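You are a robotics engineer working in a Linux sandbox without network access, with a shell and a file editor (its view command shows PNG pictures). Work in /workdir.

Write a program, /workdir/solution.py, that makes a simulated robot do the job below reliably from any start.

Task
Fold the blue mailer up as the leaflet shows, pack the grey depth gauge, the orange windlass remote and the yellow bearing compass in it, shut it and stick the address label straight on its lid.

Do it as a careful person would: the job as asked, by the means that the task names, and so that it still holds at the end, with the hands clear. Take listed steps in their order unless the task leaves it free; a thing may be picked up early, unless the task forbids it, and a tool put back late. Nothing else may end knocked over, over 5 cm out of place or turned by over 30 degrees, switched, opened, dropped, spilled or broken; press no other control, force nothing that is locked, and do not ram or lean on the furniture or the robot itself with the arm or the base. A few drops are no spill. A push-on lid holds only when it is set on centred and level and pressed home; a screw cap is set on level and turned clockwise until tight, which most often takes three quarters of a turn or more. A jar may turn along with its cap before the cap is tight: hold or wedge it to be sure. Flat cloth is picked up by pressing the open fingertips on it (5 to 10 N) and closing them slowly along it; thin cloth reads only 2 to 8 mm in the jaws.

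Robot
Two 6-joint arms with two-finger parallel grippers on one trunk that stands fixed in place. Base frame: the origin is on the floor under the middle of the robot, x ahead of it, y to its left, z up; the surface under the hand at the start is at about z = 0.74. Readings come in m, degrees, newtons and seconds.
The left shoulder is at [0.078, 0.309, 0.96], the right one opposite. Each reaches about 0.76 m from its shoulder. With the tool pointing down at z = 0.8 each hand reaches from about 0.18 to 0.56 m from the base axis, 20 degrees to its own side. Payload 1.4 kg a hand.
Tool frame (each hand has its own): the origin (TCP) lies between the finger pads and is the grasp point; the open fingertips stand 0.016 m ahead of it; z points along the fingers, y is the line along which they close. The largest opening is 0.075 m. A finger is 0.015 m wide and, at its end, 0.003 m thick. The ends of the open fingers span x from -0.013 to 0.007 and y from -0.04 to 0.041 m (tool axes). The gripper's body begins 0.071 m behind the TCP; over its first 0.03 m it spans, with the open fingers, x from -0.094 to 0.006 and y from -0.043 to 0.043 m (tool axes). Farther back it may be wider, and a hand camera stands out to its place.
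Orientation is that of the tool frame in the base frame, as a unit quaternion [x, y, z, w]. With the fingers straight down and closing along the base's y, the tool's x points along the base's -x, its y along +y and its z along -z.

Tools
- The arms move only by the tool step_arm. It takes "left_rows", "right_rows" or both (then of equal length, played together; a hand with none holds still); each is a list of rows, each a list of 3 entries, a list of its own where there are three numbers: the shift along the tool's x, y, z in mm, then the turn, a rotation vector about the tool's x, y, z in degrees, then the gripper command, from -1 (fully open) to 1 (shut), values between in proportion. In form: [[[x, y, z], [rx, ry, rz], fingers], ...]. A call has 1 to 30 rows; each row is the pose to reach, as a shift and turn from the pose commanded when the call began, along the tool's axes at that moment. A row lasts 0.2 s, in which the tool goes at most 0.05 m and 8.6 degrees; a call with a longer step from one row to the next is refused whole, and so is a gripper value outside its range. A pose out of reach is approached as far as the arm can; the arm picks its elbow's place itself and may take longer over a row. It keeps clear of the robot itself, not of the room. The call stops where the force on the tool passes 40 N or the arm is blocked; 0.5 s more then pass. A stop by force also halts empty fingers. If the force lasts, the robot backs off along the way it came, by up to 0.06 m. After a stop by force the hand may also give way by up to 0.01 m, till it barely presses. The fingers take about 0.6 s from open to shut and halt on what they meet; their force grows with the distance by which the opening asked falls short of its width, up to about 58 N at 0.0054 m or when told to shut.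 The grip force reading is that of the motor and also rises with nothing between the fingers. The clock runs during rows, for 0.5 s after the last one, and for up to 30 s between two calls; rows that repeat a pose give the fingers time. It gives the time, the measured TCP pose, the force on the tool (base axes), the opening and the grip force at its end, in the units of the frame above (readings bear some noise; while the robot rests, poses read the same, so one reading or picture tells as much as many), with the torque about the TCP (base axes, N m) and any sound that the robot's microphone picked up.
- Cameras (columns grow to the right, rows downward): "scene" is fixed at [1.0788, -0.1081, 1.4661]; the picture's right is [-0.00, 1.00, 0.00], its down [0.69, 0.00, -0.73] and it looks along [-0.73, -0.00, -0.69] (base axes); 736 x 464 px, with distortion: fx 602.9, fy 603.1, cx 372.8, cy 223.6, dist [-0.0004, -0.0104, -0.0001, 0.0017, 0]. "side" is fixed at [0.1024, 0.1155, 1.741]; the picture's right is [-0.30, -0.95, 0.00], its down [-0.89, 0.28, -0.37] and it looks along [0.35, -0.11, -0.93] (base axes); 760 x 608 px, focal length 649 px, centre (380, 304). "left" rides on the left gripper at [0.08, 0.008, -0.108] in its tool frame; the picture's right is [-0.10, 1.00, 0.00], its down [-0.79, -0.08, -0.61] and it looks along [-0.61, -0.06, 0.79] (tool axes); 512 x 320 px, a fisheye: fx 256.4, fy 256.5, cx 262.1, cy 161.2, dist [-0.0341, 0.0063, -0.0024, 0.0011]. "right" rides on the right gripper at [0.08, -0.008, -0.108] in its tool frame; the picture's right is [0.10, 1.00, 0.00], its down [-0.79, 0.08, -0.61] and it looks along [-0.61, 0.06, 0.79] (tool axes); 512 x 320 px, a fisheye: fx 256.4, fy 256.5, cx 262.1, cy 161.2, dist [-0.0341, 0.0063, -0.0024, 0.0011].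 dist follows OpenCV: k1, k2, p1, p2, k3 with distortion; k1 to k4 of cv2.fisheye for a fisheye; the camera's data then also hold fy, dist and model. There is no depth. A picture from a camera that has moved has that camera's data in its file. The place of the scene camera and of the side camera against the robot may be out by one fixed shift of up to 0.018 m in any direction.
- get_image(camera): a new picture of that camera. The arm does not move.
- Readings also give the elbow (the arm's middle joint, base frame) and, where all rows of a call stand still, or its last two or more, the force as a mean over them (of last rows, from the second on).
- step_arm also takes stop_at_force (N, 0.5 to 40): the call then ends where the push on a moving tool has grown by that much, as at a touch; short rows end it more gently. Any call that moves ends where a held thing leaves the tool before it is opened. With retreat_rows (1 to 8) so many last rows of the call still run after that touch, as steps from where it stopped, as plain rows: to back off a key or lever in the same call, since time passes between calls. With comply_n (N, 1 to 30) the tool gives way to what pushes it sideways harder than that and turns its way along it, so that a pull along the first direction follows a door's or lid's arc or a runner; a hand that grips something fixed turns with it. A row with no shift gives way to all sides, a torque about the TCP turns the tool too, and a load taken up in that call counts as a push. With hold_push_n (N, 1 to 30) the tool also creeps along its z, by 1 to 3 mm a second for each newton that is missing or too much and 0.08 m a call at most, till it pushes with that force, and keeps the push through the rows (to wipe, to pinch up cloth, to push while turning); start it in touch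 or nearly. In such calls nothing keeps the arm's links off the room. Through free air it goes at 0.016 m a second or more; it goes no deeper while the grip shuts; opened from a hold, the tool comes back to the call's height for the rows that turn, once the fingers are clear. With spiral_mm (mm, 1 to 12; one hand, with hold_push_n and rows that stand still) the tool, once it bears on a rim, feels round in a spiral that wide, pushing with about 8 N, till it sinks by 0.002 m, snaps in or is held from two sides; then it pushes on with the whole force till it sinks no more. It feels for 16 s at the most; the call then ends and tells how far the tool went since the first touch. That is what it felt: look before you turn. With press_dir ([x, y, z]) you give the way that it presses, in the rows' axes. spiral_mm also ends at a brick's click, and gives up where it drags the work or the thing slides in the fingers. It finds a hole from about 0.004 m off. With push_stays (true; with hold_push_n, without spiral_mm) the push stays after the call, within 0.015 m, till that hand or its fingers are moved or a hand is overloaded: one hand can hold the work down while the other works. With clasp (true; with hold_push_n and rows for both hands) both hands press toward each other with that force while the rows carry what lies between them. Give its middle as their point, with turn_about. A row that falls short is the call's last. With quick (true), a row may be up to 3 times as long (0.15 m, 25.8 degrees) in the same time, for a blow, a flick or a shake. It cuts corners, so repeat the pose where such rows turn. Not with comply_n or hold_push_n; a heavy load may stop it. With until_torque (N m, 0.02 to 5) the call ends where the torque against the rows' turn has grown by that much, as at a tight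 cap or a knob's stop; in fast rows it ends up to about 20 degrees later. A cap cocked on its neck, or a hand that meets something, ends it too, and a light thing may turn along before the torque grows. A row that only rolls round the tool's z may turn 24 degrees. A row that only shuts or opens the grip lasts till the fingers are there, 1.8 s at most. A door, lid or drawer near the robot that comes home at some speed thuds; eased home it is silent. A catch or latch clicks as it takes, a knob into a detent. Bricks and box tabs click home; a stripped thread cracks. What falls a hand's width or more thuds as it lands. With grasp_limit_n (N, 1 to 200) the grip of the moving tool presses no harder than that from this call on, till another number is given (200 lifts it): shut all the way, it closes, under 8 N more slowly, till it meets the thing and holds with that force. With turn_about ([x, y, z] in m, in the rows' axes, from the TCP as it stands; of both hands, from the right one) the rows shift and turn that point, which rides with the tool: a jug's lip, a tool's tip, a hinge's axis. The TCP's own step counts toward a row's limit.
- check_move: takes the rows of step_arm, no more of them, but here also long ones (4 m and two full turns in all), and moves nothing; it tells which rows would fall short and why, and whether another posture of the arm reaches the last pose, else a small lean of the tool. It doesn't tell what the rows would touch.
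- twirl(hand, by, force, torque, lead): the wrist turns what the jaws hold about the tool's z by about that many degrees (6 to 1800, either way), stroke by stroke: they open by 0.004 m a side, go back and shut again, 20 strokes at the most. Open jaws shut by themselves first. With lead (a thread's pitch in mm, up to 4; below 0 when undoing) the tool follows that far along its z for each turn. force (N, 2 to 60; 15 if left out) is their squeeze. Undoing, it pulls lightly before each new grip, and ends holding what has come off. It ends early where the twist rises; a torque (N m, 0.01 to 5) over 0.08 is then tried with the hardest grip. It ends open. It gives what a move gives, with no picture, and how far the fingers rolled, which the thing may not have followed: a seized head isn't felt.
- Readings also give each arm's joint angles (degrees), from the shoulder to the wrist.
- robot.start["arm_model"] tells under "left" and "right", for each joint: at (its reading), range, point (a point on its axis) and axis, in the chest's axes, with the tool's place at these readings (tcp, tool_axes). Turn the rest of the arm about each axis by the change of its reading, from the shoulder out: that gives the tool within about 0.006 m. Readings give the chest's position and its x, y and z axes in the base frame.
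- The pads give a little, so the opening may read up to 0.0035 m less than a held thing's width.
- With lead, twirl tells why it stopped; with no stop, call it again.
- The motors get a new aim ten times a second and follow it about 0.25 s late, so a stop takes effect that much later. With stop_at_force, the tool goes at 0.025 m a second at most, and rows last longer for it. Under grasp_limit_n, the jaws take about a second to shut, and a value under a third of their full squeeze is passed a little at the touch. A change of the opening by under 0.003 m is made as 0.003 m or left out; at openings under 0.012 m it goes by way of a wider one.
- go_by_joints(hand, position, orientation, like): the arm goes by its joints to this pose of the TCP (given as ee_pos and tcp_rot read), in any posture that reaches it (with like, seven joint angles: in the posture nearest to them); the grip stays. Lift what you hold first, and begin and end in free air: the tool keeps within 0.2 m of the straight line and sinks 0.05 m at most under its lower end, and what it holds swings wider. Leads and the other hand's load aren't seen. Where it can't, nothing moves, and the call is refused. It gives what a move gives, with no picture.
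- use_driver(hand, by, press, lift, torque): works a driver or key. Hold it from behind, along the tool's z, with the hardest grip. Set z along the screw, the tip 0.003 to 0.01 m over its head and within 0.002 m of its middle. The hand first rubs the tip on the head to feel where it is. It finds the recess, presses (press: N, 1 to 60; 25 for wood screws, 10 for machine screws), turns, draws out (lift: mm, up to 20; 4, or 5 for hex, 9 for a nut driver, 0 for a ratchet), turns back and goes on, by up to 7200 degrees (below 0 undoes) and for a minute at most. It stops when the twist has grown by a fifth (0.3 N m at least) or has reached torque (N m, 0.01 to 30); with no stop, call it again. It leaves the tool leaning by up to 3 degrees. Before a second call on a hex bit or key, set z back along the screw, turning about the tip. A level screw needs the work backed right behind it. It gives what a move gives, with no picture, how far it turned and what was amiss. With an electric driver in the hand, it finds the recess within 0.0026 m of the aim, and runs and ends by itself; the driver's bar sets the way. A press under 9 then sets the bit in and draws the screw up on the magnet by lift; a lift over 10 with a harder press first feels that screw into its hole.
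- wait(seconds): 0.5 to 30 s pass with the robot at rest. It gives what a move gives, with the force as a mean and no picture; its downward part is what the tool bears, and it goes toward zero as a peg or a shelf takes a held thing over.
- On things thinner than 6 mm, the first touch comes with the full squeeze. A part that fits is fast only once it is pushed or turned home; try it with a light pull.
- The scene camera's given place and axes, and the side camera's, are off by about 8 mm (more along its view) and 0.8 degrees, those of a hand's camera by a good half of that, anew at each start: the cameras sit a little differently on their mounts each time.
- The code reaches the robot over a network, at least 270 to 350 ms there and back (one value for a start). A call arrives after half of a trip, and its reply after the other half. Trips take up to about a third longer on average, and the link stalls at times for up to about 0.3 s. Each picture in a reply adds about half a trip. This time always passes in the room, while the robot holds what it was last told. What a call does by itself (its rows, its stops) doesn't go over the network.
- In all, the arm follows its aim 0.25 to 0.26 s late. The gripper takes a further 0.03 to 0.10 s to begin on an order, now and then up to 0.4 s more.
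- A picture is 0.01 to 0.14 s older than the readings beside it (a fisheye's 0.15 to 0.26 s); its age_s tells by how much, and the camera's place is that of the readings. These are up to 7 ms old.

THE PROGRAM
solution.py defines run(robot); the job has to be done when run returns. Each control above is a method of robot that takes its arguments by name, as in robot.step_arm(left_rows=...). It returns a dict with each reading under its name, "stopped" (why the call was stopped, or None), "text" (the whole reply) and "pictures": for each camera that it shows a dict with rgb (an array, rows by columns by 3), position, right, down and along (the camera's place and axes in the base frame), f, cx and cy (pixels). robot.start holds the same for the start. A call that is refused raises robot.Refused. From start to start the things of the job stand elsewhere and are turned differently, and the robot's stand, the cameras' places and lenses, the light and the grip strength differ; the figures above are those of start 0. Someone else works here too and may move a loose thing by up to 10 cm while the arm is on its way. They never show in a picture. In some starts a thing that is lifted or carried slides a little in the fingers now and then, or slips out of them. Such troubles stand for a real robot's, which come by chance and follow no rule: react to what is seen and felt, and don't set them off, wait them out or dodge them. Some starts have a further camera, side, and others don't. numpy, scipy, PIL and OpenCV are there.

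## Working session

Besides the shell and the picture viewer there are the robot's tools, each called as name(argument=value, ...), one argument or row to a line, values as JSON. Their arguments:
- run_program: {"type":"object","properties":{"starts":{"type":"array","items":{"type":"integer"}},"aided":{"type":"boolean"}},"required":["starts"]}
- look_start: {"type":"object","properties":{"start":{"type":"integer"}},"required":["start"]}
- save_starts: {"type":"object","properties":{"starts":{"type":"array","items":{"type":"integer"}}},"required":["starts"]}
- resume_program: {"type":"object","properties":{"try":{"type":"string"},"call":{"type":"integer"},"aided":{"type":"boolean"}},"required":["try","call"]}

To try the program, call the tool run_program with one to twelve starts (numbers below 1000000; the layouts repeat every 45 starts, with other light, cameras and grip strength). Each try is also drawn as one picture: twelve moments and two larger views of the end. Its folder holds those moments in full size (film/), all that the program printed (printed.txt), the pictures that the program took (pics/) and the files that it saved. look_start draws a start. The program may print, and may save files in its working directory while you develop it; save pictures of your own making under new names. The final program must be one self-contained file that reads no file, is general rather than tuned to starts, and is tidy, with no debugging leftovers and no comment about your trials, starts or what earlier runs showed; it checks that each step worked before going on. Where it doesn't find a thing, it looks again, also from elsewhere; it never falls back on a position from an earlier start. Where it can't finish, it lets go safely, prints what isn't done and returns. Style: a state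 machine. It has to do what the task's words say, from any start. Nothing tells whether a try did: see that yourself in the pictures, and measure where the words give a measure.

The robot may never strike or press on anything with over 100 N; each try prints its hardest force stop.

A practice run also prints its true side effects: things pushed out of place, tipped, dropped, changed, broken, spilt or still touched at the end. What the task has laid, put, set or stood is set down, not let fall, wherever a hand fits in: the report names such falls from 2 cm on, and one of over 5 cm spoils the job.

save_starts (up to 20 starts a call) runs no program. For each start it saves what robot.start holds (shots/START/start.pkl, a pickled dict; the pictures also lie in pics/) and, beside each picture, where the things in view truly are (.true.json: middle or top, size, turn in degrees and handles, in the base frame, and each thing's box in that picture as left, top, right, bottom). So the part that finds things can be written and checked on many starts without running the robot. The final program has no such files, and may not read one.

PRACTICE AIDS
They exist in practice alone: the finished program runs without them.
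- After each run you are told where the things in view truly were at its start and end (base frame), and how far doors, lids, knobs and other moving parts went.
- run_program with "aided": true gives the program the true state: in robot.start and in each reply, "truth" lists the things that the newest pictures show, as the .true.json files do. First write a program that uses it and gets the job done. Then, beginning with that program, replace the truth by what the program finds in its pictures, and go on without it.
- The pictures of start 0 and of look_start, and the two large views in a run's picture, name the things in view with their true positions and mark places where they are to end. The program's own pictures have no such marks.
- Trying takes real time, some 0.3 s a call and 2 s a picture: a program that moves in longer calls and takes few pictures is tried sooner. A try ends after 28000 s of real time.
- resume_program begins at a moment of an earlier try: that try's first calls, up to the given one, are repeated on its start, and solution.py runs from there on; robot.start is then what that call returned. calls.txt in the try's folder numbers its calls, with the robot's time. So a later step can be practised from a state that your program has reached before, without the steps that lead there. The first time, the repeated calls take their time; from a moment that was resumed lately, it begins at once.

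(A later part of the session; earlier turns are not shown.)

View /workdir/runs/066_start5/film.png

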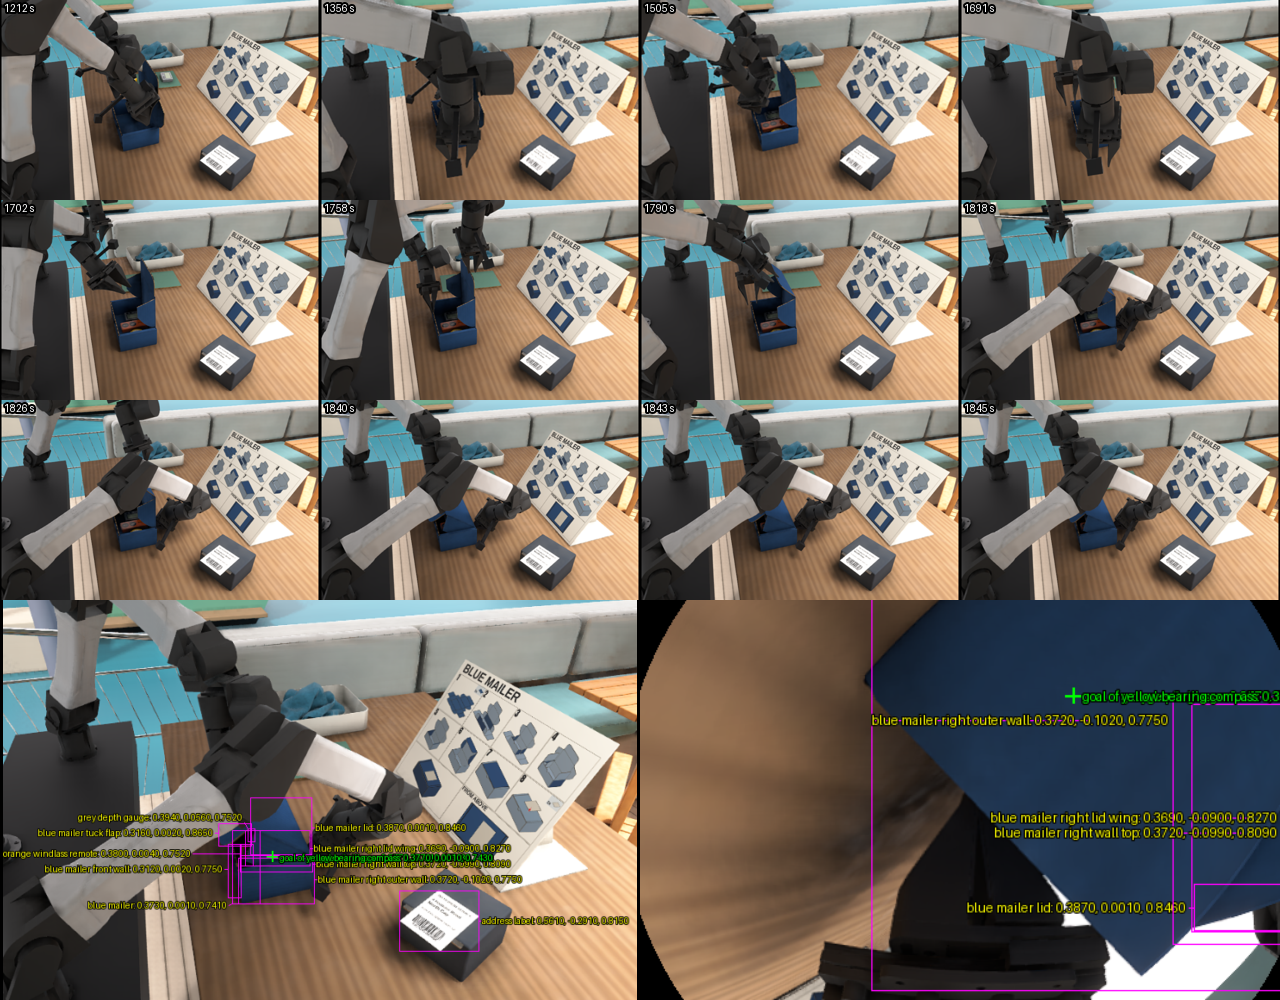

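```bash
cd /workdir/dev; cat p15_body.py p42_room.py
```

```text
# ---------------------------------------------------------------- the robot's shape, as balls (x, y, z, radius)

def row_of_balls(a, b, radius, count):
    return [(*p, radius) for p in np.linspace(a, b, count)]


def finger_balls():
    """One finger in the tool frame, its inner face at y = 0."""
    balls = []
    for z, half in ((0.014, 0.002), (0.009, 0.0022), (0.002, 0.0026), (-0.007, 0.0032), (-0.018, 0.0045),
                    (-0.03, 0.007), (-0.044, 0.01), (-0.058, 0.012)):
        heel = -0.006 - (0.016 - z) if z > -0.04 else -0.075 if z > -0.05 else -0.094
        balls += row_of_balls((0.007 - half, half, z), (heel + 1.4 * half, half, z), half,
                              2 + int((0.007 - heel) / 0.022))
    return np.array(balls)


FINGER = finger_balls()
PALM = np.array(
    [(x, y, -0.083, 0.014) for x in (-0.082, -0.056, -0.032, -0.006) for y in (-0.031, 0, 0.031)]
    + row_of_balls((-0.044, 0, -0.105), (-0.044, 0, -0.175), 0.032, 4)
    + [(-0.083, 0, -0.102, 0.018), (0.088, 0, -0.117, 0.022)]
    + row_of_balls((0, 0, -0.125), (0.06, 0, -0.118), 0.01, 4))
SHUT_HAND = np.vstack([FINGER, FINGER * (1, -1, 1, 1), PALM])
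JAW = np.r_[np.ones(len(FINGER)), -np.ones(len(FINGER)), np.zeros(len(PALM))]
ARM = ((1, np.array(row_of_balls((0, 0, 0), (0, 0, UPPER_ARM), 0.045, 6))),
       (2, np.array(row_of_balls((0.04, 0, 0.055), (0.21, 0, 0.06), 0.042, 5) + [(0.245, 0, 0.06, 0.048)])),
       (3, np.array([(0.074, 0, 0.06, 0.04), (0.035, 0, 0.05, 0.036)])))
HAND = len(SHUT_HAND)
BASE = np.array([(0.0325, 0, 0.84), (0.1325, 0.43, 0.025)])


def moved_balls(m, balls):
    centres = balls[..., :3] @ np.swapaxes(m[..., :3, :3], -1, -2) + m[..., None, :3, 3]
    return np.concatenate([centres, np.broadcast_to(balls[..., 3:], centres.shape[:-1] + (1,))], -1)


def arm_balls(frames, opening):
    """The hand and the arm in the base frame; the fingers come first."""
    hand = SHUT_HAND + scaled(JAW, opening)[..., None] * (0, 0.5, 0, 0)
    return np.concatenate([moved_balls(frames[..., 6, :, :], hand)]
                          + [moved_balls(frames[..., k, :, :], balls) for k, balls in ARM], -2)


def ball_gap(a, b):
    """The least gap between two sets of balls."""
    a, b = a.astype(np.float32), np.swapaxes(b, -1, -2).astype(np.float32)
    squares = (a[..., :3] ** 2).sum(-1, keepdims=True) - 2 * a[..., :3] @ b[..., :3, :]
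    squares += (b[..., :3, :] ** 2).sum(-2, keepdims=True)
    return ((np.sqrt(abs(squares)) - b[..., 3:, :]).min(-1) - a[..., 3]).min(-1)


def box_gaps(balls, middle, half):
    x, y, z = (abs(balls[..., k] - middle[k]) - half[k] for k in range(3))
    outside = np.sqrt(np.maximum(x, 0) ** 2 + np.maximum(y, 0) ** 2 + np.maximum(z, 0) ** 2)
    return outside + np.minimum(np.maximum(np.maximum(x, y), z), 0) - balls[..., 3]


# ---------------------------------------------------------------- keeping clear
# Margins are scaled so that 0 is a touch or a limit and 1 is comfortable.

BERTH = np.r_[np.clip(0.25 * (TIP - SHUT_HAND[:, 2]), 0.004, 0.012), np.full(sum(len(b) for _, b in ARM), 0.015)]
FINGERS, FINGERTIPS = np.flatnonzero(JAW), np.flatnonzero(SHUT_HAND[:, 2] > 0.005)
FAR = 0.03


def nearby(columns, corners):
    """The indices of the balls, given as rows of x, y, z and radius, that may be near the hull of the corners."""
    low, high = corners.min(0) - FAR, corners.max(0) + FAR
    near = np.flatnonzero(columns[2] - columns[3] < high[2])
    for k in (1, 0):
        near = near[abs(columns[k, near] - (low[k] + high[k]) / 2) - columns[3, near] < (high[k] - low[k]) / 2]
    return near


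def clearance(balls, others):
    """The least gap between each of a stack of sets of balls and one other set."""
    if others.ndim > 2:
        return ball_gap(balls, others)
    columns = balls.reshape(-1, 4).T.astype(np.float32, order='C')
    gaps = np.full(columns.shape[1], 2 * FAR)
    for radius in np.unique(others[:, 3]):
        centres = others[others[:, 3] == radius, :3].astype(np.float32)
        near = nearby(columns, np.vstack([centres - radius, centres + radius]))
        own = columns.take(near, 1)
        squares = (np.c_[-2 * centres, (centres ** 2).sum(1)] @ np.vstack([own[:3], np.ones_like(own[0])])).min(0)
        gaps[near] = np.minimum(gaps[near], np.sqrt(abs(squares + (own[:3] ** 2).sum(0))) - radius - own[3])
    return gaps.reshape(balls.shape[:-1]).min(-1)


def card_gaps(balls, frames, spared=()):
    """For each ball the gap to the nearest panel; the panels that are spared do not count for the fingers."""
    columns, corners = balls.reshape(-1, 4).T.copy(), carry(frames[LOOP_PANEL], LOOP_PLACE)
    gaps, index = np.full(columns.shape[1], FAR), nearby(columns, corners)
    columns, finger = columns.take(index, 1), index % balls.shape[-2] < len(FINGERS)
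    for k, (name, m, bounds) in enumerate(zip(NAMES, frames, BOUNDS)):
        near = nearby(columns, corners[LOOP_PANEL == k])
        near = near[~finger[near]] if name in spared else near
        local = m[:3, :3].T @ (columns[:3].take(near, 1) - m[:3, 3:])
        beside, above = (bounds[:, :2] @ local[:2] - bounds[:, 2:]).max(0), abs(local[2] - CARD / 2) - CARD / 2
        gap = np.hypot(np.maximum(beside, 0), np.maximum(above, 0)) - columns[3, near]
        gaps[index[near]] = np.minimum(gaps[index[near]], gap)
    return gaps.reshape(balls.shape[:-1])


class Posture:
    """An arm at some true joint angles: where it is, and where the robot's own guard takes it to be."""

    def __init__(self, arm, joints, opening, load=0, held=None):
        aim = arm.reading_at(joints) + load
        frames = arm.true.frames(joints)
        self.margin = (joint_margin(aim) - 1.5) / 10
        self.balls, self.told = arm_balls(frames, opening), arm_balls(arm.nominal.frames(aim), opening)
        self.held = None if held is None else moved_balls(frames[..., 6, :, :], held)

    def margin_to(self, other):
        gap = np.minimum(clearance(self.balls, other.balls) - 0.002, clearance(self.told, other.told) - 0.007)
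        if self.held is not None:
            gap = np.minimum(gap, clearance(self.held, other.balls))
        return gap / 0.015


class Room:
    """What the arms must keep clear of: the table, the robot itself, and boxes around the things on the table."""

    def __init__(self):
        self.boxes = {}

    def add(self, name, place, half):
        corners = np.array([(x, y, z) for x in (-1, 1) for y in (-1, 1) for z in (-1, 1)]) * half
        self.boxes[name] = (inverse(place), np.array(half), carry(place, corners))

    def remove(self, *names):
        for name in names:
            self.boxes.pop(name, None)

    def gaps(self, balls):
        """For each ball the gap to the nearest box."""
        flat = balls.reshape(-1, 4)
        columns, gaps = flat.T.copy(), np.minimum(box_gaps(flat, *BASE), FAR)
        for back, half, corners in self.boxes.values():
            near = nearby(columns, corners)
            gaps[near] = np.minimum(gaps[near], box_gaps(moved_balls(back, flat[near]), (0, 0, 0), half))
        return gaps.reshape(balls.shape[:-1])

    def margins(self, posture, card, other, touch=(), moved=np.eye(4)):
        """[..., 6]: margins to the joints' ends, the robot, the other arm, the things, the table and the (moved) card."""
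        balls, told = posture.balls, posture.told[..., :HAND, :]
        own = np.minimum(box_gaps(told, *BASE).min(-1), ball_gap(told, posture.told[..., HAND:HAND + 6, :])) - 0.007
        things, table = self.gaps(balls) - 0.002, balls[..., 2] - balls[..., 3] - TABLE
        panels = card_gaps(moved_balls(inverse(moved), balls), card, touch)
        if touch:
            table[..., FINGERTIPS] = panels[..., FINGERTIPS] = 1
        things, table, panels = ((gaps / BERTH).min(-1) for gaps in (things, table, panels))
        if posture.held is not None:
            held = posture.held
            things = np.minimum(things, self.gaps(held).min(-1) / 0.012)
            table = np.minimum(table, (held[..., 2] - held[..., 3] - TABLE).min(-1) / 0.012)
            panels = np.minimum(panels, card_gaps(held, card).min(-1) / 0.012)
        return vector(posture.margin, own / 0.012, 2 if other is None else posture.margin_to(other), things, table, panels)

    def route(self, arm, end, opening, card, other, held=None):
        """True joint angles to go through from where the arm is to end, or None."""
        def margin(joints):
            return self.margins(Posture(arm, joints, opening, held=held), card, other)[..., 1:].min(-1)

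        ends = np.array([arm.joints_at(arm.goal), end])
        end_poses, end_margins = arm.true.tool(ends), margin(ends) - 0.15

        def clear(a, b):
            joints = np.linspace(a, b, int(abs(b - a).sum() / 2.5) + 3)
            way, angle = apart(arm.true.tool(joints)[:, None], end_poses)
            return (margin(joints) > np.minimum((end_margins + 12 * way + 0.01 * angle).min(1), 1.3)).all()

        if clear(*ends):
            return [end]
        random = np.random.default_rng(0)
        trees = [[[ends[0]]], [[end]]]
        for attempt in range(400):
            own, facing = trees[attempt % 2], trees[1 - attempt % 2]
            branch = own[int(random.random() ** 2 * len(own))]
            pose = arm.true.tool(branch[-1])
            way = unit(random.normal(size=3) * min(1.0, attempt / 20) + Z - pose[:3, 2]) * random.uniform(0.03, 0.2)
            joints, stretch = arm.true.solve(shift(*way) @ pose)
            if len(branch) > 1:
                joints[3:] += random.random() ** 2 * (facing[0][0] - joints)[3:]
            joints = np.clip(joints, JOINT_LOW + 10, JOINT_HIGH - 10)
            if stretch < 3 or not clear(branch[-1], joints):
                continue
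            own.append(branch + [joints])
            for far in sorted(facing, key=lambda b: abs(b[-1] - joints).sum())[:3]:
                if clear(joints, far[-1]):
                    path = own[-1] + far[::-1]
                    return (path[::-1] if attempt % 2 else path)[1:]
        return None


def optimise(rate, low, high, random, count=240, rounds=5):
    """The best of many tries within the bounds; rate gives the score of each row of a stack of them."""
    low, high = np.array(low, float), np.array(high, float)
    tries = random.uniform(low, high, (2 * count, len(low)))
    scores = rate(tries)
    for k in range(rounds):
        best = np.argsort(-scores)[:max(4, 30 >> k)]
        noise = random.normal(size=(count, len(low))) * (high - low) * 0.16 * 0.65 ** k
        new = np.clip(tries[random.choice(best, count)] + noise * (random.random(noise.shape) < 0.7), low, high)
        tries, scores = np.vstack([tries[best], new]), np.r_[scores[best], rate(new)]
    return tries[scores.argmax()], scores.max()
```

```bash
cd /workdir/dev; cat p40_arm.py p50_work.py
```

```text
# ---------------------------------------------------------------- moving the arms

STIFFNESS = np.radians([80, 80, 80, 10, 10, 10.0])
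FRICTION = np.array([0.16, 0.38, 0.25, 0.24, 0.26, 0.22])
SLACK = np.array([0.15, 0.15, 0.2, 0.25, 0.2, 0.25])
SAG = np.array([0, 0.05, 0.08, 0.45, 0.28, 0])
LINK_MASSES = np.array([0, 1.2, 0.98, 0.47, 0.36, 0.6])
LINK_CENTRES = np.array([(0, 0, 0), (0, 0, 0.13), (0.12, 0, 0.05), (0.06, 0, 0.05), (0.03, 0, 0), (0.08, 0, 0)])


class Setback(Exception):
    """A step did not go as it should."""


def gravity_torque(frames):
    borne = np.triu(np.ones((6, 6))) * LINK_MASSES
    centres = borne @ carry(frames[..., :6, :, :], LINK_CENTRES)
    twists = joint_twists(frames)
    return -9.81 * (twists[..., 2] * borne.sum(1) + (twists[..., 3:] * cross(centres, Z)).sum(-1))


class Step:
    """A true pose of the tool with its opening, and the force that the point `at` is to exert there.

    `card` is the mailer as it will then be, `touch` names the panels that the fingers may touch, and `told` is the
    opening asked for where it differs from the one expected. A step that is `loose` does not move with the mailer.
    """

    loose = False

    def __init__(self, pose, opening, force=(0, 0, 0), at=None, card=None, touch=(), told=None, moment=(0, 0, 0)):
        self.pose, self.opening, self.force, self.moment = pose, opening, np.asarray(force, float), np.asarray(moment, float)
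        self.at = carry(pose, (0, 0, TIP)) if at is None else at
        self.card, self.touch, self.told = card, touch, opening if told is None else told

    def boosted(self, factor):
        return Step(self.pose, self.opening, self.force * factor, self.at, self.card, self.touch, self.told, self.moment)

    def moved(self, m):
        m = np.eye(4) if self.loose else m
        return Step(m @ self.pose, self.opening, turned(m, self.force), carry(m, self.at), self.card, self.touch, self.told,
                    turned(m, self.moment))

    def yielding(self, frames):
        """How far each joint's aim has to lie beyond its place for the force."""
        return (joint_torques(frames, self.at, self.force) + (joint_twists(frames)[..., 3:] * self.moment[..., None, :]).sum(-1)) / STIFFNESS


class Arm:
    """One arm: what it was last told, and how its readings relate to where it truly is."""

    def __init__(self, hand, reading):
        self.hand = hand
        self.nominal, self.true = Linkage(hand), Linkage(hand)
        self.read(reading)
        self.aim, self.grip = self.reading.copy(), self.opening
        self.errors = np.array([np.zeros(6), SAG])
        self.mount = np.eye(4)
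        self.seen, self.trim, self.heading, self.load, self.bias = np.zeros((5, 6))
        self.goal, self.step, self.adrift = self.reading.copy(), None, False

    def read(self, reading):
        self.reading = self.nominal.solve(pose_of(self.hand, reading))[0]
        self.opening = reading[self.hand + '_opening']
        self.squeeze = reading[self.hand + '_grasp_force']
        self.force = np.array(reading[self.hand + '_ft_force'])

    def error(self, q):
        """How far the joints truly are from these readings: by a fixed amount, and by the weight on each."""
        return self.errors[0] + self.errors[1] * gravity_torque(self.nominal.frames(q)) + self.seen

    def joints_at(self, q):
        return q + self.error(q)

    def reading_at(self, joints):
        return joints - self.error(joints - self.errors[0])

    @property
    def joints(self):
        return self.joints_at(self.reading)

    @property
    def pose(self):
        return self.true.tool(self.joints)

    @property
    def meant(self):
        """The true pose that the arm was last sent to."""
        return self.true.tool(self.joints_at(self.goal))

    def row(self, goal, load, opening):
        """The aim that brings the joints to goal against their friction and a load."""
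        self.heading = np.where(abs(goal - self.goal) > 0.02, np.sign(goal - self.goal), self.heading)
        self.goal, self.load = goal, load
        return np.clip(goal + load + self.trim + FRICTION * self.heading, JOINT_LOW + 0.3, JOINT_HIGH - 0.3), opening

    def resync(self):
        self.aim, self.goal = self.reading.copy(), self.reading.copy()
        self.heading, self.load = np.zeros((2, 6))
        self.adrift = True


class Motion:
    """Plays steps on the robot and keeps both arms' state."""

    def __init__(self, robot):
        self.robot, self.reply, self.clicks = robot, robot.start, 0
        self.arms = {hand: Arm(hand, robot.start) for hand in SIDE}

    def order(self, tool, **arguments):
        try:
            self.reply = reply = getattr(self.robot, tool)(**arguments)
        except self.robot.Refused as refusal:
            for arm in self.arms.values():
                arm.resync()
            raise Setback(f'a move was refused: {refusal}')
        self.clicks += sum(line.count('click') for line in reply['text'].splitlines() if line.startswith('heard'))
        for arm in self.arms.values():
            arm.read(reply)

    def wait(self, seconds):
        self.order('wait', seconds=seconds)

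    def anchor(self, hand):
        """In free air: tells the robot outright where the arm is to be, so that both count their moves from there."""
        arm = self.arms[hand]
        arm.resync()
        pose = arm.nominal.tool(arm.aim)
        self.order('go_by_joints', hand=hand, position=pose[:3, 3].tolist(), like=self.reply[hand + '_joint angles'],
                   orientation=Rotation.from_matrix(pose[:3, :3]).as_quat().tolist())
        arm.trim, arm.adrift = np.zeros(6), False

    def rows_for(self, paths, speed, rate):
        """The rows for each hand, and for each row the number of the step that it leads to."""
        rows, numbers, shares = {hand: [] for hand in paths}, [], np.linspace(0, 1, 5)[:, None]
        for k in range(max(len(path) for path in paths.values())):
            legs, count = {}, 1
            for hand, path in paths.items():
                arm, step = self.arms[hand], path[min(k, len(path) - 1)]
                joints = arm.true.solve(step.pose)[0]
                goal, load = arm.reading_at(joints), step.yielding(arm.true.frames(joints))
                arm.bias = arm.bias * load.any()
                load = load + arm.bias
                legs[hand] = (arm.goal, goal, arm.load, load, step.told)
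                for extra, most, most_turn in ((0, speed, rate), (1, 0.035, 6.5)):
                    poses = arm.nominal.tool((arm.goal + extra * arm.load) * (1 - shares) + (goal + extra * load) * shares)
                    way, angle = 4 * np.max(apart(poses[:-1], poses[1:]), axis=1)
                    count = max(count, math.ceil(max(way / most, angle / most_turn) - 0.01))
            for hand, (a, b, load_a, load_b, opening) in legs.items():
                for t in np.arange(1, count + 1) / count:
                    rows[hand].append(self.arms[hand].row(a + t * (b - a), load_a + t * (load_b - load_a), opening))
            numbers += [k] * count
        return rows, numbers

    def play(self, paths, speed=0.03, rate=6.5, slips=0, **options):
        """Goes through the steps of one or both hands.

        speed (m) and rate (degrees) are the most for one row; slips is how often a hold may be lost on the way.
        """
        rows, numbers = self.rows_for(paths, speed, rate)
        for k in range(0, len(numbers), 30):
            call = {}
            for hand, aims in rows.items():
                arm = self.arms[hand]
                back = inverse(arm.nominal.tool(arm.aim))
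                moves = [(back @ arm.nominal.tool(q), opening) for q, opening in aims[k:k + 30]]
                call[hand + '_rows'] = [[(m[:3, 3] * 1000).tolist(), np.degrees(rotvec(m[:3, :3])).tolist(),
                                         float(np.clip(1 - 2 * opening / OPEN, -1, 1))] for m, opening in moves]
                arm.aim, arm.grip = aims[k:k + 30][-1]
            self.order('step_arm', **call, **options)
            if self.reply['stopped'] or 'out of reach' in self.reply['text']:
                holds = {hand: [arm.step] for hand, arm in self.arms.items() if hand not in paths and arm.load.any()}
                for hand in SIDE if self.reply['stopped'] else paths:
                    self.arms[hand].resync()
                slip = re.search(r'row (\d+).*left the tool', self.reply['stopped'] or '')
                if slip and slips:
                    rest = {hand: path[min(numbers[k + int(slip[1]) - 1], len(path) - 1):] for hand, path in paths.items()}
                    return self.play(rest | holds, speed, rate, slips - 1, **options)
                raise Setback(self.reply['stopped'] or 'the arm fell short of a pose')
        for hand, path in paths.items():
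            self.arms[hand].step = path[-1]

    def move(self, hand, steps, **options):
        self.play({hand: steps if isinstance(steps, list) else [steps]}, **options)

    def bear(self, hand, steps, boost=1.0, **options):
        """Goes through steps that push on something, with as much more or less force as it takes to keep up."""
        arm = self.arms[hand]
        for step in steps:
            self.move(hand, step.boosted(boost), **options)
            if size(step.force) > 0.5:
                torques = joint_torques(arm.true.frames(arm.joints), step.at, step.force)
                lack = torques @ (arm.goal - arm.reading) / (torques @ (torques / STIFFNESS))
                boost = float(np.clip(boost + 0.5 * lack, 0.3, 2.2))
        return boost

    def follow(self, paths, within=0.0015, **options):
        """Goes through the steps one by one, and makes up for what the first hand lags behind them."""
        arm = self.arms[next(iter(paths))]
        for steps in zip(*paths.values()):
            for attempt in range(3):
                self.play({name: [step] for name, step in zip(paths, steps)}, **options)
                if size(carry(arm.pose, (0, 0, TIP)) - carry(arm.meant, (0, 0, TIP))) < within:
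                    break
                arm.bias = np.clip(arm.bias + 0.7 * (arm.goal - arm.reading), -3, 3)

    def settle(self, hands, within=0.0012):
        """In free air: takes up what the joints still lack of their goal."""
        for attempt in range(3):
            paths = {}
            for hand in hands:
                arm = self.arms[hand]
                pose, (way, angle) = arm.meant, apart(arm.pose, arm.meant)
                lack = arm.goal - arm.reading
                if abs(lack).max() > 4:
                    arm.resync()
                    paths[hand] = [Step(pose, arm.grip)]
                elif way > within or angle > 0.6:
                    arm.trim = np.clip(arm.trim + 0.8 * lack, -2, 2)
                    arm.goal = np.where(abs(lack) > 0.08, arm.reading, arm.goal)
                    paths[hand] = [Step(pose, arm.grip)]
            if not paths:
                return
            self.play(paths)


# ---------------------------------------------------------------- moving about and watching the mailer

def level_doubt(place, metres, degrees):
    return free_twists(place[:3, 3], (metres, metres, 0), (0, 0, degrees))


def merit(margins, liking):
    least = margins.min(-1)
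    return np.minimum(least, 0.9) + 0.3 * np.clip(margins, -3, 1.6).mean(-1) + liking * np.clip(least + 0.5, 0, 1)


class Manoeuvre:
    """Named lists of steps, and further margins and a liking by which to choose among such manoeuvres.

    snug is by how much less than the usual margin it may come near the card.
    """

    def __init__(self, margins=(), liking=0.0, snug=0.0, **parts):
        self.parts, self.margins, self.liking, self.snug = parts, margins, liking, snug

    def __getitem__(self, name):
        return self.parts[name]

    @property
    def steps(self):
        """The steps that are to be checked for room."""
        return [step for part in self.parts.values() for step in part if step.card is not None]


class Errand:
    """What a hand is to do: build makes the manoeuvre from numbers within bounds, for the things as then known."""

    def __init__(self, hand, build, bounds, numbers=None, margin=None):
        self.hand, self.build, self.bounds, self.numbers, self.margin = hand, build, bounds, numbers, margin

    def __call__(self):
        return self.build(*self.numbers)


class Workplace:
    """The robot, the room and the mailer as they are known, and the ways to move among them and look again."""

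    def __init__(self, robot):
        self.motion = Motion(robot)
        self.arms = self.motion.arms
        self.eyes = Eyes(self.motion)
        self.room = Room()
        self.random = np.random.default_rng(0)
        self.mailer = None
        self.locked = []  # the side walls whose tabs are home

    def posture(self, hand):
        arm = self.arms[hand]
        return Posture(arm, arm.joints_at(arm.goal), max(arm.opening, arm.grip), arm.load)

    def sweep(self, errand, around=None):
        """All the room that an arm takes on an errand, as one posture; or else only so much room around its fingers."""
        arm, steps = self.arms[errand.hand], errand().steps
        posture = Posture(arm, np.array([arm.true.solve(step.pose)[0] for step in steps]),
                          np.array([step.opening for step in steps]))
        keep = [0] if around else np.r_[0:len(FINGERS):3, len(FINGERS):posture.balls.shape[1]]
        posture.balls, posture.told = (balls[:, keep].reshape(-1, 4) + (0, 0, 0, around or 0) for balls in (posture.balls, posture.told))
        return posture

    def margins(self, hand, manoeuvre, other=None, moved=np.eye(4)):
        """[try, margin]: the least margins of a stack of manoeuvres, were they moved along with the mailer."""
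        arm, steps = self.arms[hand], [step.moved(moved) for step in manoeuvre.steps]
        solved = [arm.true.solve(step.pose) for step in steps]
        reach = np.min([np.minimum(joint_margin(joints) + 4, stretch - 3) for joints, stretch in solved], 0) / 10
        least = np.full(reach.shape + (6,), 2.0)
        least[:, 0] = reach
        near = reach >= min(0, np.median(reach))
        least[~near, 1:], moved = -3, np.broadcast_to(moved, reach.shape + (4, 4))[near]
        for step, (joints, _) in zip(steps, solved):
            load = step.yielding(arm.true.frames(joints))
            posture = Posture(arm, joints[near], np.broadcast_to(step.opening, reach.shape)[near], load[near])
            least[near] = np.minimum(least[near], self.room.margins(posture, step.card.frames(), other, step.touch, moved))
        least[:, 5] += manoeuvre.snug
        return np.column_stack([least] + [np.broadcast_to(margin, reach.shape) for margin in manoeuvre.margins])

    def plan(self, errand, other=None):
        """The errand with its best numbers and its least margin; other is the posture to keep clear of."""
        def rate(tries):
            manoeuvre = errand.build(*tries.T)
            return merit(self.margins(errand.hand, manoeuvre, other), manoeuvre.liking)

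        best = optimise(rate, *zip(*errand.bounds), self.random)[0]
        return Errand(errand.hand, errand.build, errand.bounds, best,
                      self.margins(errand.hand, errand.build(*best[:, None]), other).min())

    def travel(self, hand, pose, opening, held=None, settle=True):
        """Takes a hand through free air to a pose; held is what it carries, as balls in the tool's frame."""
        arm = self.arms[hand]
        if arm.adrift:
            self.motion.anchor(hand)
        way, angle = apart(arm.meant, pose)
        if way > 0.12 or angle > 25:
            arm.seen = np.zeros(6)
        route = self.room.route(arm, arm.true.solve(pose)[0], max(opening, arm.opening), self.mailer.frames(),
                                self.posture(OTHER[hand]), held)
        if route is None:
            raise Setback(f'no free way for the {hand} hand')
        self.motion.move(hand, [Step(arm.true.tool(joints), opening) for joints in route])
        if settle:
            self.motion.settle([hand])

    @staticmethod
    def berth(hand):
        """Where a hand waits, its camera toward the mailer."""
        return frame(leaning(-70 * SIDE[hand], 0, -10), (0.31, 0.36 * SIDE[hand], 0.97))

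    def parked(self, hand):
        return Posture(self.arms[hand], self.arms[hand].true.solve(self.berth(hand))[0], OPEN)

    def park(self, hand):
        arm = self.arms[hand]
        if apart(arm.meant, self.berth(hand))[0] > 0.02:
            self.travel(hand, self.berth(hand), arm.grip if arm.grip > 0.005 else 0.02, settle=False)

    def gaze(self, hand, point, worth):
        """A view from where a hand's camera looks at a point, if there is room; worth rates the views that it could have."""
        arm = self.arms[hand]
        yaw, about_x, about_y, distance, up = self.random.uniform((-180, -50, -50, 0.17, 36), (180, 50, 40, 0.34, 58), (2000, 5)).T
        rotation = leaning(yaw, about_x, about_y)
        way = turned(rotation, turned(turn(Y, -up), Z))
        poses = tool_at(rotation, point - scaled(way, distance), CAMERA)
        margins = self.margins(hand, Manoeuvre(hover=[Step(poses, 0.03, card=self.mailer)]), self.posture(OTHER[hand])).min(1)
        poses = poses[(margins > 1.2) & (way[:, 2] < -0.4)][:50]
        if len(poses):
            ways = abs(arm.true.solve(poses)[0] - arm.joints).sum(1)
            best = np.argmax([worth(self.eyes.imagine(hand, pose)) for pose in poses] * (1 - ways / 1500))
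            self.travel(hand, poses[best], 0.03, settle=False)
        return self.eyes.view(hand)

    def behold(self, hand, point, bearing=-Z):
        """A view of a point that nothing of the mailer hides, if it can be along the given bearing."""
        card = self.mailer.frames()
        return self.gaze(hand, point, lambda view: (2 + unit(point - view.eye) @ bearing) * (
            1 if first_hits(card, point + 0.005 * Z, view.eye[None])[0][0] > 1 else 0.1))

    def look(self, views, metres=0.003, degrees=1.0, doubts=(), ranges=()):
        """Fits the mailer to the views. It is taken to be that near to where it was, and its folds within their doubts;
        but it may have been moved farther, and the folds that have ranges may be anywhere within them."""
        fast = [name for side in self.locked for name in wall_parts(side) + ears_of(side) + ['front', 'back']]
        doubts = dict.fromkeys(NAMES[1:], 0.7) | dict.fromkeys(fast, 0.0) | dict.fromkeys(ranges, 7) | dict(doubts)

        def fitted(mailer, wider=1.0):
            return Fit(mailer, views, level_doubt(mailer.place, wider * metres, wider * degrees), doubts)

        fit = fitted(self.mailer)
        if fit.quality < 0.6:
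            other = fitted(seek(views, self.mailer, 0.12, 40, {}, self.random), 2)
            fit = other if other.quality > fit.quality + 0.1 else fit

        def better(other):
            """Whether another fit matches clearly more edges and covers no less of the blue."""
            return other.score > fit.score + 20 and np.diff(coverage(views, [fit.mailer, other.mailer]))[0] > -0.0002

        if len(ranges) > 1 and not all(fit.shows(name) for name in ranges):
            other = fitted(seek(views, fit.mailer, 0.003, 1, ranges, self.random))
            fit = other if better(other) else fit
        for name, (low, high) in dict(ranges).items():
            for angle in np.linspace(low + 4, high - 4, 2 + int((high - low) / 22)):
                if abs(angle - fit.mailer.folds[name]) > 9:
                    other = fitted(fit.mailer.folded({name: angle}))
                    if other.shows(name) and low - 5 < other.mailer.folds[name] < high + 5 and better(other):
                        fit = other
        if fit.quality < 0.35:
            raise Setback('the mailer is not where it was')
        self.eyes.learn(fit)
        self.mailer = fit.mailer.folded({name: self.mailer.folds[name] for name in ranges if not fit.shows(name)})
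        return fit

    def measure(self, hands, ranges):
        """Finds the angles of creases within their ranges, from further places where the first views do not tell."""
        views = self.eyes.views(hands[0], 'scene')
        for attempt in range(2 + len(ranges)):
            fit = self.look(views, 0.005, 2, ranges=ranges)
            unclear = [name for name in ranges if not fit.shows(name)]
            if not unclear or attempt > len(ranges):
                return unclear
            name, frames = unclear[attempt % len(unclear)], self.mailer.frames()
            flap = Flap(self.mailer, name)
            views.append(self.gaze(hands[attempt % len(hands)], flap.point(flap.middle, flap.length / 2), lambda view: (
                insight(view, frames, name) * min(min(size(view.eye - old.eye), 0.15) for old in views))))

    def sights_of(self, hand, count):
        """Joint angles from which a hand's camera looks at the blank."""
        yaw, about_x, about_y, u, v, height = self.random.uniform(
            (-180, -45, -40, -0.08, -0.06, 0.18), (180, 45, 35, 0.16, 0.14, 0.3), (60 * count, 6)).T
        rotation = leaning(yaw, about_x, about_y)
        gaze = turned(rotation, (-0.61, 0, 0.79))
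        eye = carry(self.mailer.place, vector(u, SIDE[hand] * v, 0)) + scaled(gaze, height / gaze[:, 2])
        joints, stretch = self.arms[hand].true.solve(tool_at(rotation, eye, CAMERA))
        good = (gaze[:, 2] < -0.6) & (rotation[:, 2, 2] < -0.6) & (np.minimum(joint_margin(joints), stretch) > 8)
        return joints[good][:count]

    def next_sights(self, seen):
        """For both hands at once: the sights most unlike those so far that a straight move leads to."""
        card, choices = self.mailer.frames(), []
        starts = {hand: arm.joints_at(arm.goal) for hand, arm in self.arms.items()}
        for pair in zip(*(self.sights_of(hand, 400) for hand in SIDE)):
            ends = dict(zip(SIDE, pair))
            postures = {hand: Posture(self.arms[hand], np.linspace(starts[hand], ends[hand], 16), OPEN) for hand in SIDE}
            margins = np.min([self.room.margins(postures[hand], card, postures[OTHER[hand]])[:, 1:].min(1)
                              for hand in SIDE], 0)
            if margins[-1] > 1.6 and margins.min() > min(1.6, margins[0] - 0.1):
                novelty = sum(min([80.0] + [size(ends[hand] - old[hand]) for old in seen]) for hand in SIDE)
                choices.append((novelty - 0.25 * max(abs(ends[hand] - starts[hand]).sum() for hand in SIDE), ends))
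                if len(choices) == 6:
                    break
        if not choices:
            raise Setback('no free place to look at the blank from')
        return max(choices, key=lambda choice: choice[0])[1]

    def find_blank(self):
        """Finds the flat blank with the fixed cameras, and keeps the hands well away from what stands round it."""
        views = self.eyes.views(*self.eyes.fixed)
        place = search(views, BLANK, TABLE, 0.006, 4)[0]
        fit = Fit(Mailer(place), views, level_doubt(place, 0.012, 2.5), {})
        if fit.quality < 0.35:
            raise Setback('the flat mailer is not to be seen')
        self.mailer, middle = fit.mailer, on_table(spot_of(fit.mailer.place) * (1, 1, 0))
        self.room.add('leaflet', middle @ shift(0.32, 0, 0) @ LEAFLET_BOX, (0.1, 0.35, 0.16))
        self.room.add('board', middle, (0.5, 0.2, 0.015))
        self.room.add('basket', middle @ shift(0.15, 0.5, 0), (0.35, 0.32, 0.1))
        self.room.add('feeder', middle @ shift(0.15, -0.42, 0), (0.35, 0.26, 0.09))

    def calibrate(self):
        """Looks at the flat blank from many sides with both hands, to learn where the hands truly are."""
        before, seen, views = self.eyes.view('scene'), [], []
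        for _ in range(8):
            seen.append(self.next_sights(seen))
            try:
                self.motion.play({hand: [Step(arm.true.tool(seen[-1][hand]), OPEN)] * 2 for hand, arm in self.arms.items()},
                                 speed=0.035)
            except Setback:
                for hand in SIDE:
                    self.motion.anchor(hand)
            views += self.eyes.views(*SIDE)
        for hand in SIDE:
            self.park(hand)
        views += self.eyes.views(*self.eyes.fixed)
        first, after = Fit(self.mailer, [before], np.zeros((6, 0)), {}, rounds=11).views[0], copy.copy(self.eyes.last['scene'])
        after.pose, after.slack = first.pose, first.slack[:, :0]
        fit = Fit(self.mailer, [after], level_doubt(self.mailer.place, 0.02, 4), {}, rounds=11)
        way, angle = apart(self.mailer.place, fit.mailer.place)
        if len(fit.matched) > 30 and (way > 0.005 or angle > 1.5 or fit.quality < 0.35):
            raise Setback('the blank has moved')
        self.mailer = Mailer(self.eyes.calibrate(self.mailer.place, views + [before]))
```

```bash
cd /workdir/dev; cat p10_base.py; grep -l check_move old/* old2/* *.py 2>/dev/null; cat lib.py | cut -c1-220
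```

```text
import copy
import math
import re

import cv2
import numpy as np
from scipy.optimize import least_squares
from scipy.spatial.transform import Rotation


# ---------------------------------------------------------------- rigid motions
# Most of these also take stacks of vectors, angles or frames.

X, Y, Z = np.eye(3)


def vector(*parts):
    return np.stack(np.broadcast_arrays(*parts), -1).astype(float)


def scaled(v, factor):
    return v * np.asarray(factor, float)[..., None]


def size(v):
    return np.sqrt(np.einsum('...i,...i', v, v))


def unit(v):
    return scaled(v, 1 / np.maximum(size(v), 1e-12))


def cross(a, b):
    a, b = np.asarray(a, float), np.asarray(b, float)
    return a[..., [1, 2, 0]] * b[..., [2, 0, 1]] - a[..., [2, 0, 1]] * b[..., [1, 2, 0]]


def turn(axis, degrees):
    """Rotation matrix about an axis."""
    skew = cross(np.eye(3), unit(axis)[..., None, :])
    angle = np.radians(degrees)[..., None, None]
    return np.eye(3) + np.sin(angle) * skew + (1 - np.cos(angle)) * (skew @ skew)


def frame(rotation=np.eye(3), position=(0, 0, 0)):
    m = np.zeros(np.broadcast_shapes(np.shape(rotation)[:-2], np.shape(position)[:-1]) + (4, 4))
    m[..., :3, :3], m[..., :3, 3], m[..., 3, 3] = rotation, position, 1
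    return m


def shift(x, y, z):
    return frame(position=vector(x, y, z))


def turned(m, v):
    """The vector v, turned as the frame or rotation m is."""
    return (m[..., :3, :3] @ np.asarray(v, float)[..., None])[..., 0]


def carry(m, points):
    """The points, moved by the frame m."""
    return turned(m, points) + m[..., :3, 3]


def inverse(m):
    back = np.swapaxes(m[..., :3, :3], -1, -2)
    return frame(back, -turned(back, m[..., :3, 3]))


def hinge(point, axis, degrees):
    """A turn about the line through a point."""
    r = turn(axis, degrees)
    return frame(r, point - turned(r, point))


def yaw_of(m):
    return np.degrees(np.arctan2(m[..., 1, 0], m[..., 0, 0]))


def rotvec(rotation):
    return Rotation.from_matrix(rotation).as_rotvec()


def small_motion(six):
    """Frame from a shift and a rotation vector."""
    return frame(turn(six[3:6], np.degrees(size(six[3:6]))), six[:3])


def apart(a, b):
    """Distance (m) and angle (degrees) between two frames."""
    cosine = ((a[..., :3, :3] * b[..., :3, :3]).sum((-1, -2)) - 1) / 2
    return size(a[..., :3, 3] - b[..., :3, 3]), np.degrees(np.arccos(np.clip(cosine, -1, 1)))


def twist(point, axis):
    """Unit turn about a line as (shift of the origin, rotation vector)."""
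    return np.concatenate(np.broadcast_arrays(cross(point, axis), axis), -1)


def free_twists(point, metres, degrees):
    """Six twists, one a column: shifts along and turns about the base's axes."""
    shifts = np.eye(3, 6) * np.broadcast_to(metres, 3)[:, None]
    return np.vstack([shifts, scaled(twist(point, np.eye(3)), np.radians(degrees))]).T


def twisted(m, six):
    """The frame m after a small twist."""
    return frame(small_motion(six)[:3, :3] @ m[:3, :3], m[:3, 3] + six[:3] + cross(six[3:], m[:3, 3]))


# ---------------------------------------------------------------- the arms

SIDE = {'left': 1, 'right': -1}
OTHER = {'left': 'right', 'right': 'left'}
UPPER_ARM, FOREARM, WRIST = 0.264, (0.245, 0.06), 0.074
TOOL = frame([[0, 0, 1], [0, 1, 0], [-1, 0, 0]], (0.1663, 0, -0.044))
LINKS = np.array([(0, 0, 0), (0.02, 0, 0), (0, 0, UPPER_ARM), (FOREARM[0], 0, FOREARM[1]), (WRIST, 0, 0), (0, 0, 0)])
JOINT_AXES = np.array([Z, Y, Y, Y, Z, X])
JOINT_LOW = np.array([-148, -88, -88, -88, -88, -118.0])
JOINT_HIGH = np.array([148, 118, 85, 88, 88, 118.0])
OPEN, TIP, CAMERA = 0.075, 0.0158, (0.08, 0, -0.108)


class Linkage:
    """The joints and links of one arm; stand is how far its shoulder is off its nominal place."""

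    def __init__(self, hand, stand=np.eye(4)):
        self.shoulder = shift(0.06, 0.3 * SIDE[hand], 0.96) @ stand

    def frames(self, q):
        """Frames after each joint, and last that of the tool."""
        joints, frames = frame(turn(JOINT_AXES, q), LINKS), [self.shoulder]
        for k in range(6):
            frames.append(frames[-1] @ joints[..., k, :, :])
        return np.stack(frames[1:] + [frames[-1] @ TOOL], -3)

    def tool(self, q):
        return self.frames(q)[..., 6, :, :]

    def solve(self, tool):
        """Joint angles for a tool pose, and how many degrees the arm keeps from being stretched out."""
        wrist = inverse(self.shoulder) @ tool @ inverse(TOOL)
        dx, dy, dz = np.moveaxis(wrist[..., :3, 3], -1, 0)
        yaw = np.arctan2(dy, dx)
        r = turn(Z, -np.degrees(yaw)) @ wrist[..., :3, :3]
        sway = np.arcsin(np.clip(r[..., 1, 0], -1, 1))
        pitch = (np.arctan2(-r[..., 2, 0], r[..., 0, 0]) + math.pi / 2) % (2 * math.pi) - math.pi / 2
        roll = np.arctan2(-r[..., 1, 2], r[..., 1, 1])
        out, up = np.hypot(dx, dy) - 0.02 - WRIST * np.cos(pitch), dz + WRIST * np.sin(pitch)
        forearm, span = math.hypot(*FOREARM), np.hypot(out, up)
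        reach = UPPER_ARM + forearm
        d = np.clip(span, 0.05, reach - 1e-6)
        lift = np.arccos((UPPER_ARM ** 2 + d * d - forearm ** 2) / (2 * UPPER_ARM * d))
        bend = np.arccos((UPPER_ARM ** 2 + forearm ** 2 - d * d) / (2 * UPPER_ARM * forearm))
        shoulder = np.arctan2(out, up) - lift
        elbow = math.pi / 2 - bend + math.atan2(FOREARM[1], FOREARM[0])
        return np.degrees(vector(yaw, shoulder, elbow, pitch - shoulder - elbow, sway, roll)), (reach - span) * 600


def joint_twists(frames):
    """[joint, twist] for the frames of a linkage."""
    return twist(frames[..., :6, :3, 3], turned(frames[..., :6, :, :], JOINT_AXES))


def joint_torques(frames, point, force):
    twists = joint_twists(frames)
    return (twists[..., :3] * force[..., None, :] + twists[..., 3:] * cross(point, force)[..., None, :]).sum(-1)


def joint_margin(q):
    return np.minimum(q - JOINT_LOW, JOINT_HIGH - q).min(-1)


def pose_of(hand, reading):
    return frame(Rotation.from_quat(reading[hand + '_tcp_rot']).as_matrix(), reading[hand + '_ee_pos'])


def leaning(yaw, about_x=0, about_y=0):
    """The tool's orientation: fingers down, turned about the vertical, then leant about its own x and y."""
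    return turn(Z, yaw) @ np.diag([-1.0, 1, -1]) @ turn(X, about_x) @ turn(Y, about_y)


def tool_at(rotation, point, tool_point=(0, 0, TIP)):
    """The tool pose that puts a point of the tool at a place."""
    return frame(rotation, point - turned(rotation, tool_point))
old/e5.py
old/e6.py
from util import *
import time
for f in sorted(glob.glob('/workdir/dev/p[0-7][0-9]_*.py'))+['/workdir/dev/x_dev.py']: exec(compile(open(f).read(),f,'exec'))
def true_mailer(T):
    m=[t for t in T if t['name']=='blue mailer'][0]
    return Mailer(frame(turn(Z,m['yaw']+90),(m['centre'][0],m['centre'][1],0.74)),{SHORT(t['name']):t['now'] for t in T if 'now' in t})
def overlay(view,mailer,scale=1,im=None):
    im=cv2.resize(view.rgb,None,fx=scale,fy=scale,interpolation=cv2.INTER_CUBIC) if im is None else im
    i,p,o,b=visible_edges(view,mailer.frames())
    for a,bb in zip((view.project(p)+0.5)*scale-0.5,b): cv2.circle(im,tuple(int(v) for v in a.round()),0 if scale<2 else 1,(255,0,255) if bb else (255,255,0),-1)
    return im
def tile(ims,n,name='a'):
    h=max(i.shape[0] for i in ims); w=max(i.shape[1] for i in ims)
    ims=[np.pad(i,((0,h-i.shape[0]),(0,w-i.shape[1]),(0,0))) for i in ims]
    while len(ims)%n: ims.append(0*ims[0])
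    save(name,np.vstack([np.hstack(ims[j:j+n]) for j in range(0,len(ims),n)]))
def draw(steps,axes=(0,2),scale=1100,W=300,H=330,centre=(0.02,0.13),every=1):
    ims=[]
    for s in steps[::every]:
        if s.card is None: continue
        im=np.full((H,W,3),255,np.uint8); B=inverse(s.card.place)
        px=lambda p:np.stack([(p[...,axes[0]]-centre[0])*scale+W/2,H/2-(p[...,axes[1]]-centre[1])*scale],-1).round().astype(np.int32)
        for n,m in zip(NAMES,s.card.frames()):
            o=PANELS[n][3]; cv2.polylines(im,[px(carry(B@m,vector(o[:,0],o[:,1],CARD/2)))],True,(0,0,255) if n in s.touch else(160,160,220),1)
        for b in moved_balls(B@s.pose,SHUT_HAND+scaled(JAW,s.opening)[...,None]*(0,.5,0,0)): cv2.circle(im,tuple(int(v) for v in px(b)),max(1,int(b[3]*scale)),(60,60,60),1)
        a=carry(B,s.at); cv2.line(im,tuple(int(v) for v in px(a)),tuple(int(v) for v in px(a+turned(B,s.force)*0.01)),(255,0,0),2)
        cv2.putText(im,'%.0f'%(1000*s.opening),(3,14),0,0.5,(0,0,0),1); ims.append(im)
    return ims
def folder(run): return sorted(glob.glob('/workdir/runs/%s*'%run))[0]
class Replay:
    start={}; truth={}; fresh={}; n=0
    def __init__(s,pics): s.pics=pics
    def get_image(s,camera): return dict(pictures={camera:s.pics[camera]})
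def logs(run):
    L=pickle.load(open(folder(run)+'/log.pkl','rb'))
    F=sorted((f for f in glob.glob(folder(run)+'/pics/*.png') if not os.path.basename(f).startswith('000')),key=lambda f:int(os.path.basename(f).split('_')[0]))
    G=[l for l in L if 'cam' in l]
    if len(F)!=len(G): print('pics',len(F),'log',len(G))
    for l,f in zip(G[::-1],F[::-1]): l['run']=run; l['file']=f
    return L
def picture(l): return l.get('pic') or loadpic(l['file'])
def replay(l):
    j=thaw(l['state'],Replay({l['cam']:picture(l)})); j.eyes.__dict__.setdefault('last',{}); return j,j.eyes.view(l['cam'])
def worst(j,h,M,n=3,other=None):
    a=j.arms[h]; R=[]
    for part,steps in M.parts.items():
        for k,s in enumerate(steps):
            if s.card is None: continue
            q=a.true.solve(s.pose)[0]; Q=Posture(a,q[None],np.array([s.opening]),s.yielding(a.true.frames(q))[None]); m=j.room.margins(Q,s.card.frames(),other,s.touch)[0]
            R.append((round(float(m.min()),2),part,k,m.round(1).tolist(),q.round().tolist()))
    for r in sorted(R)[:n]: print('   ',*r)
```

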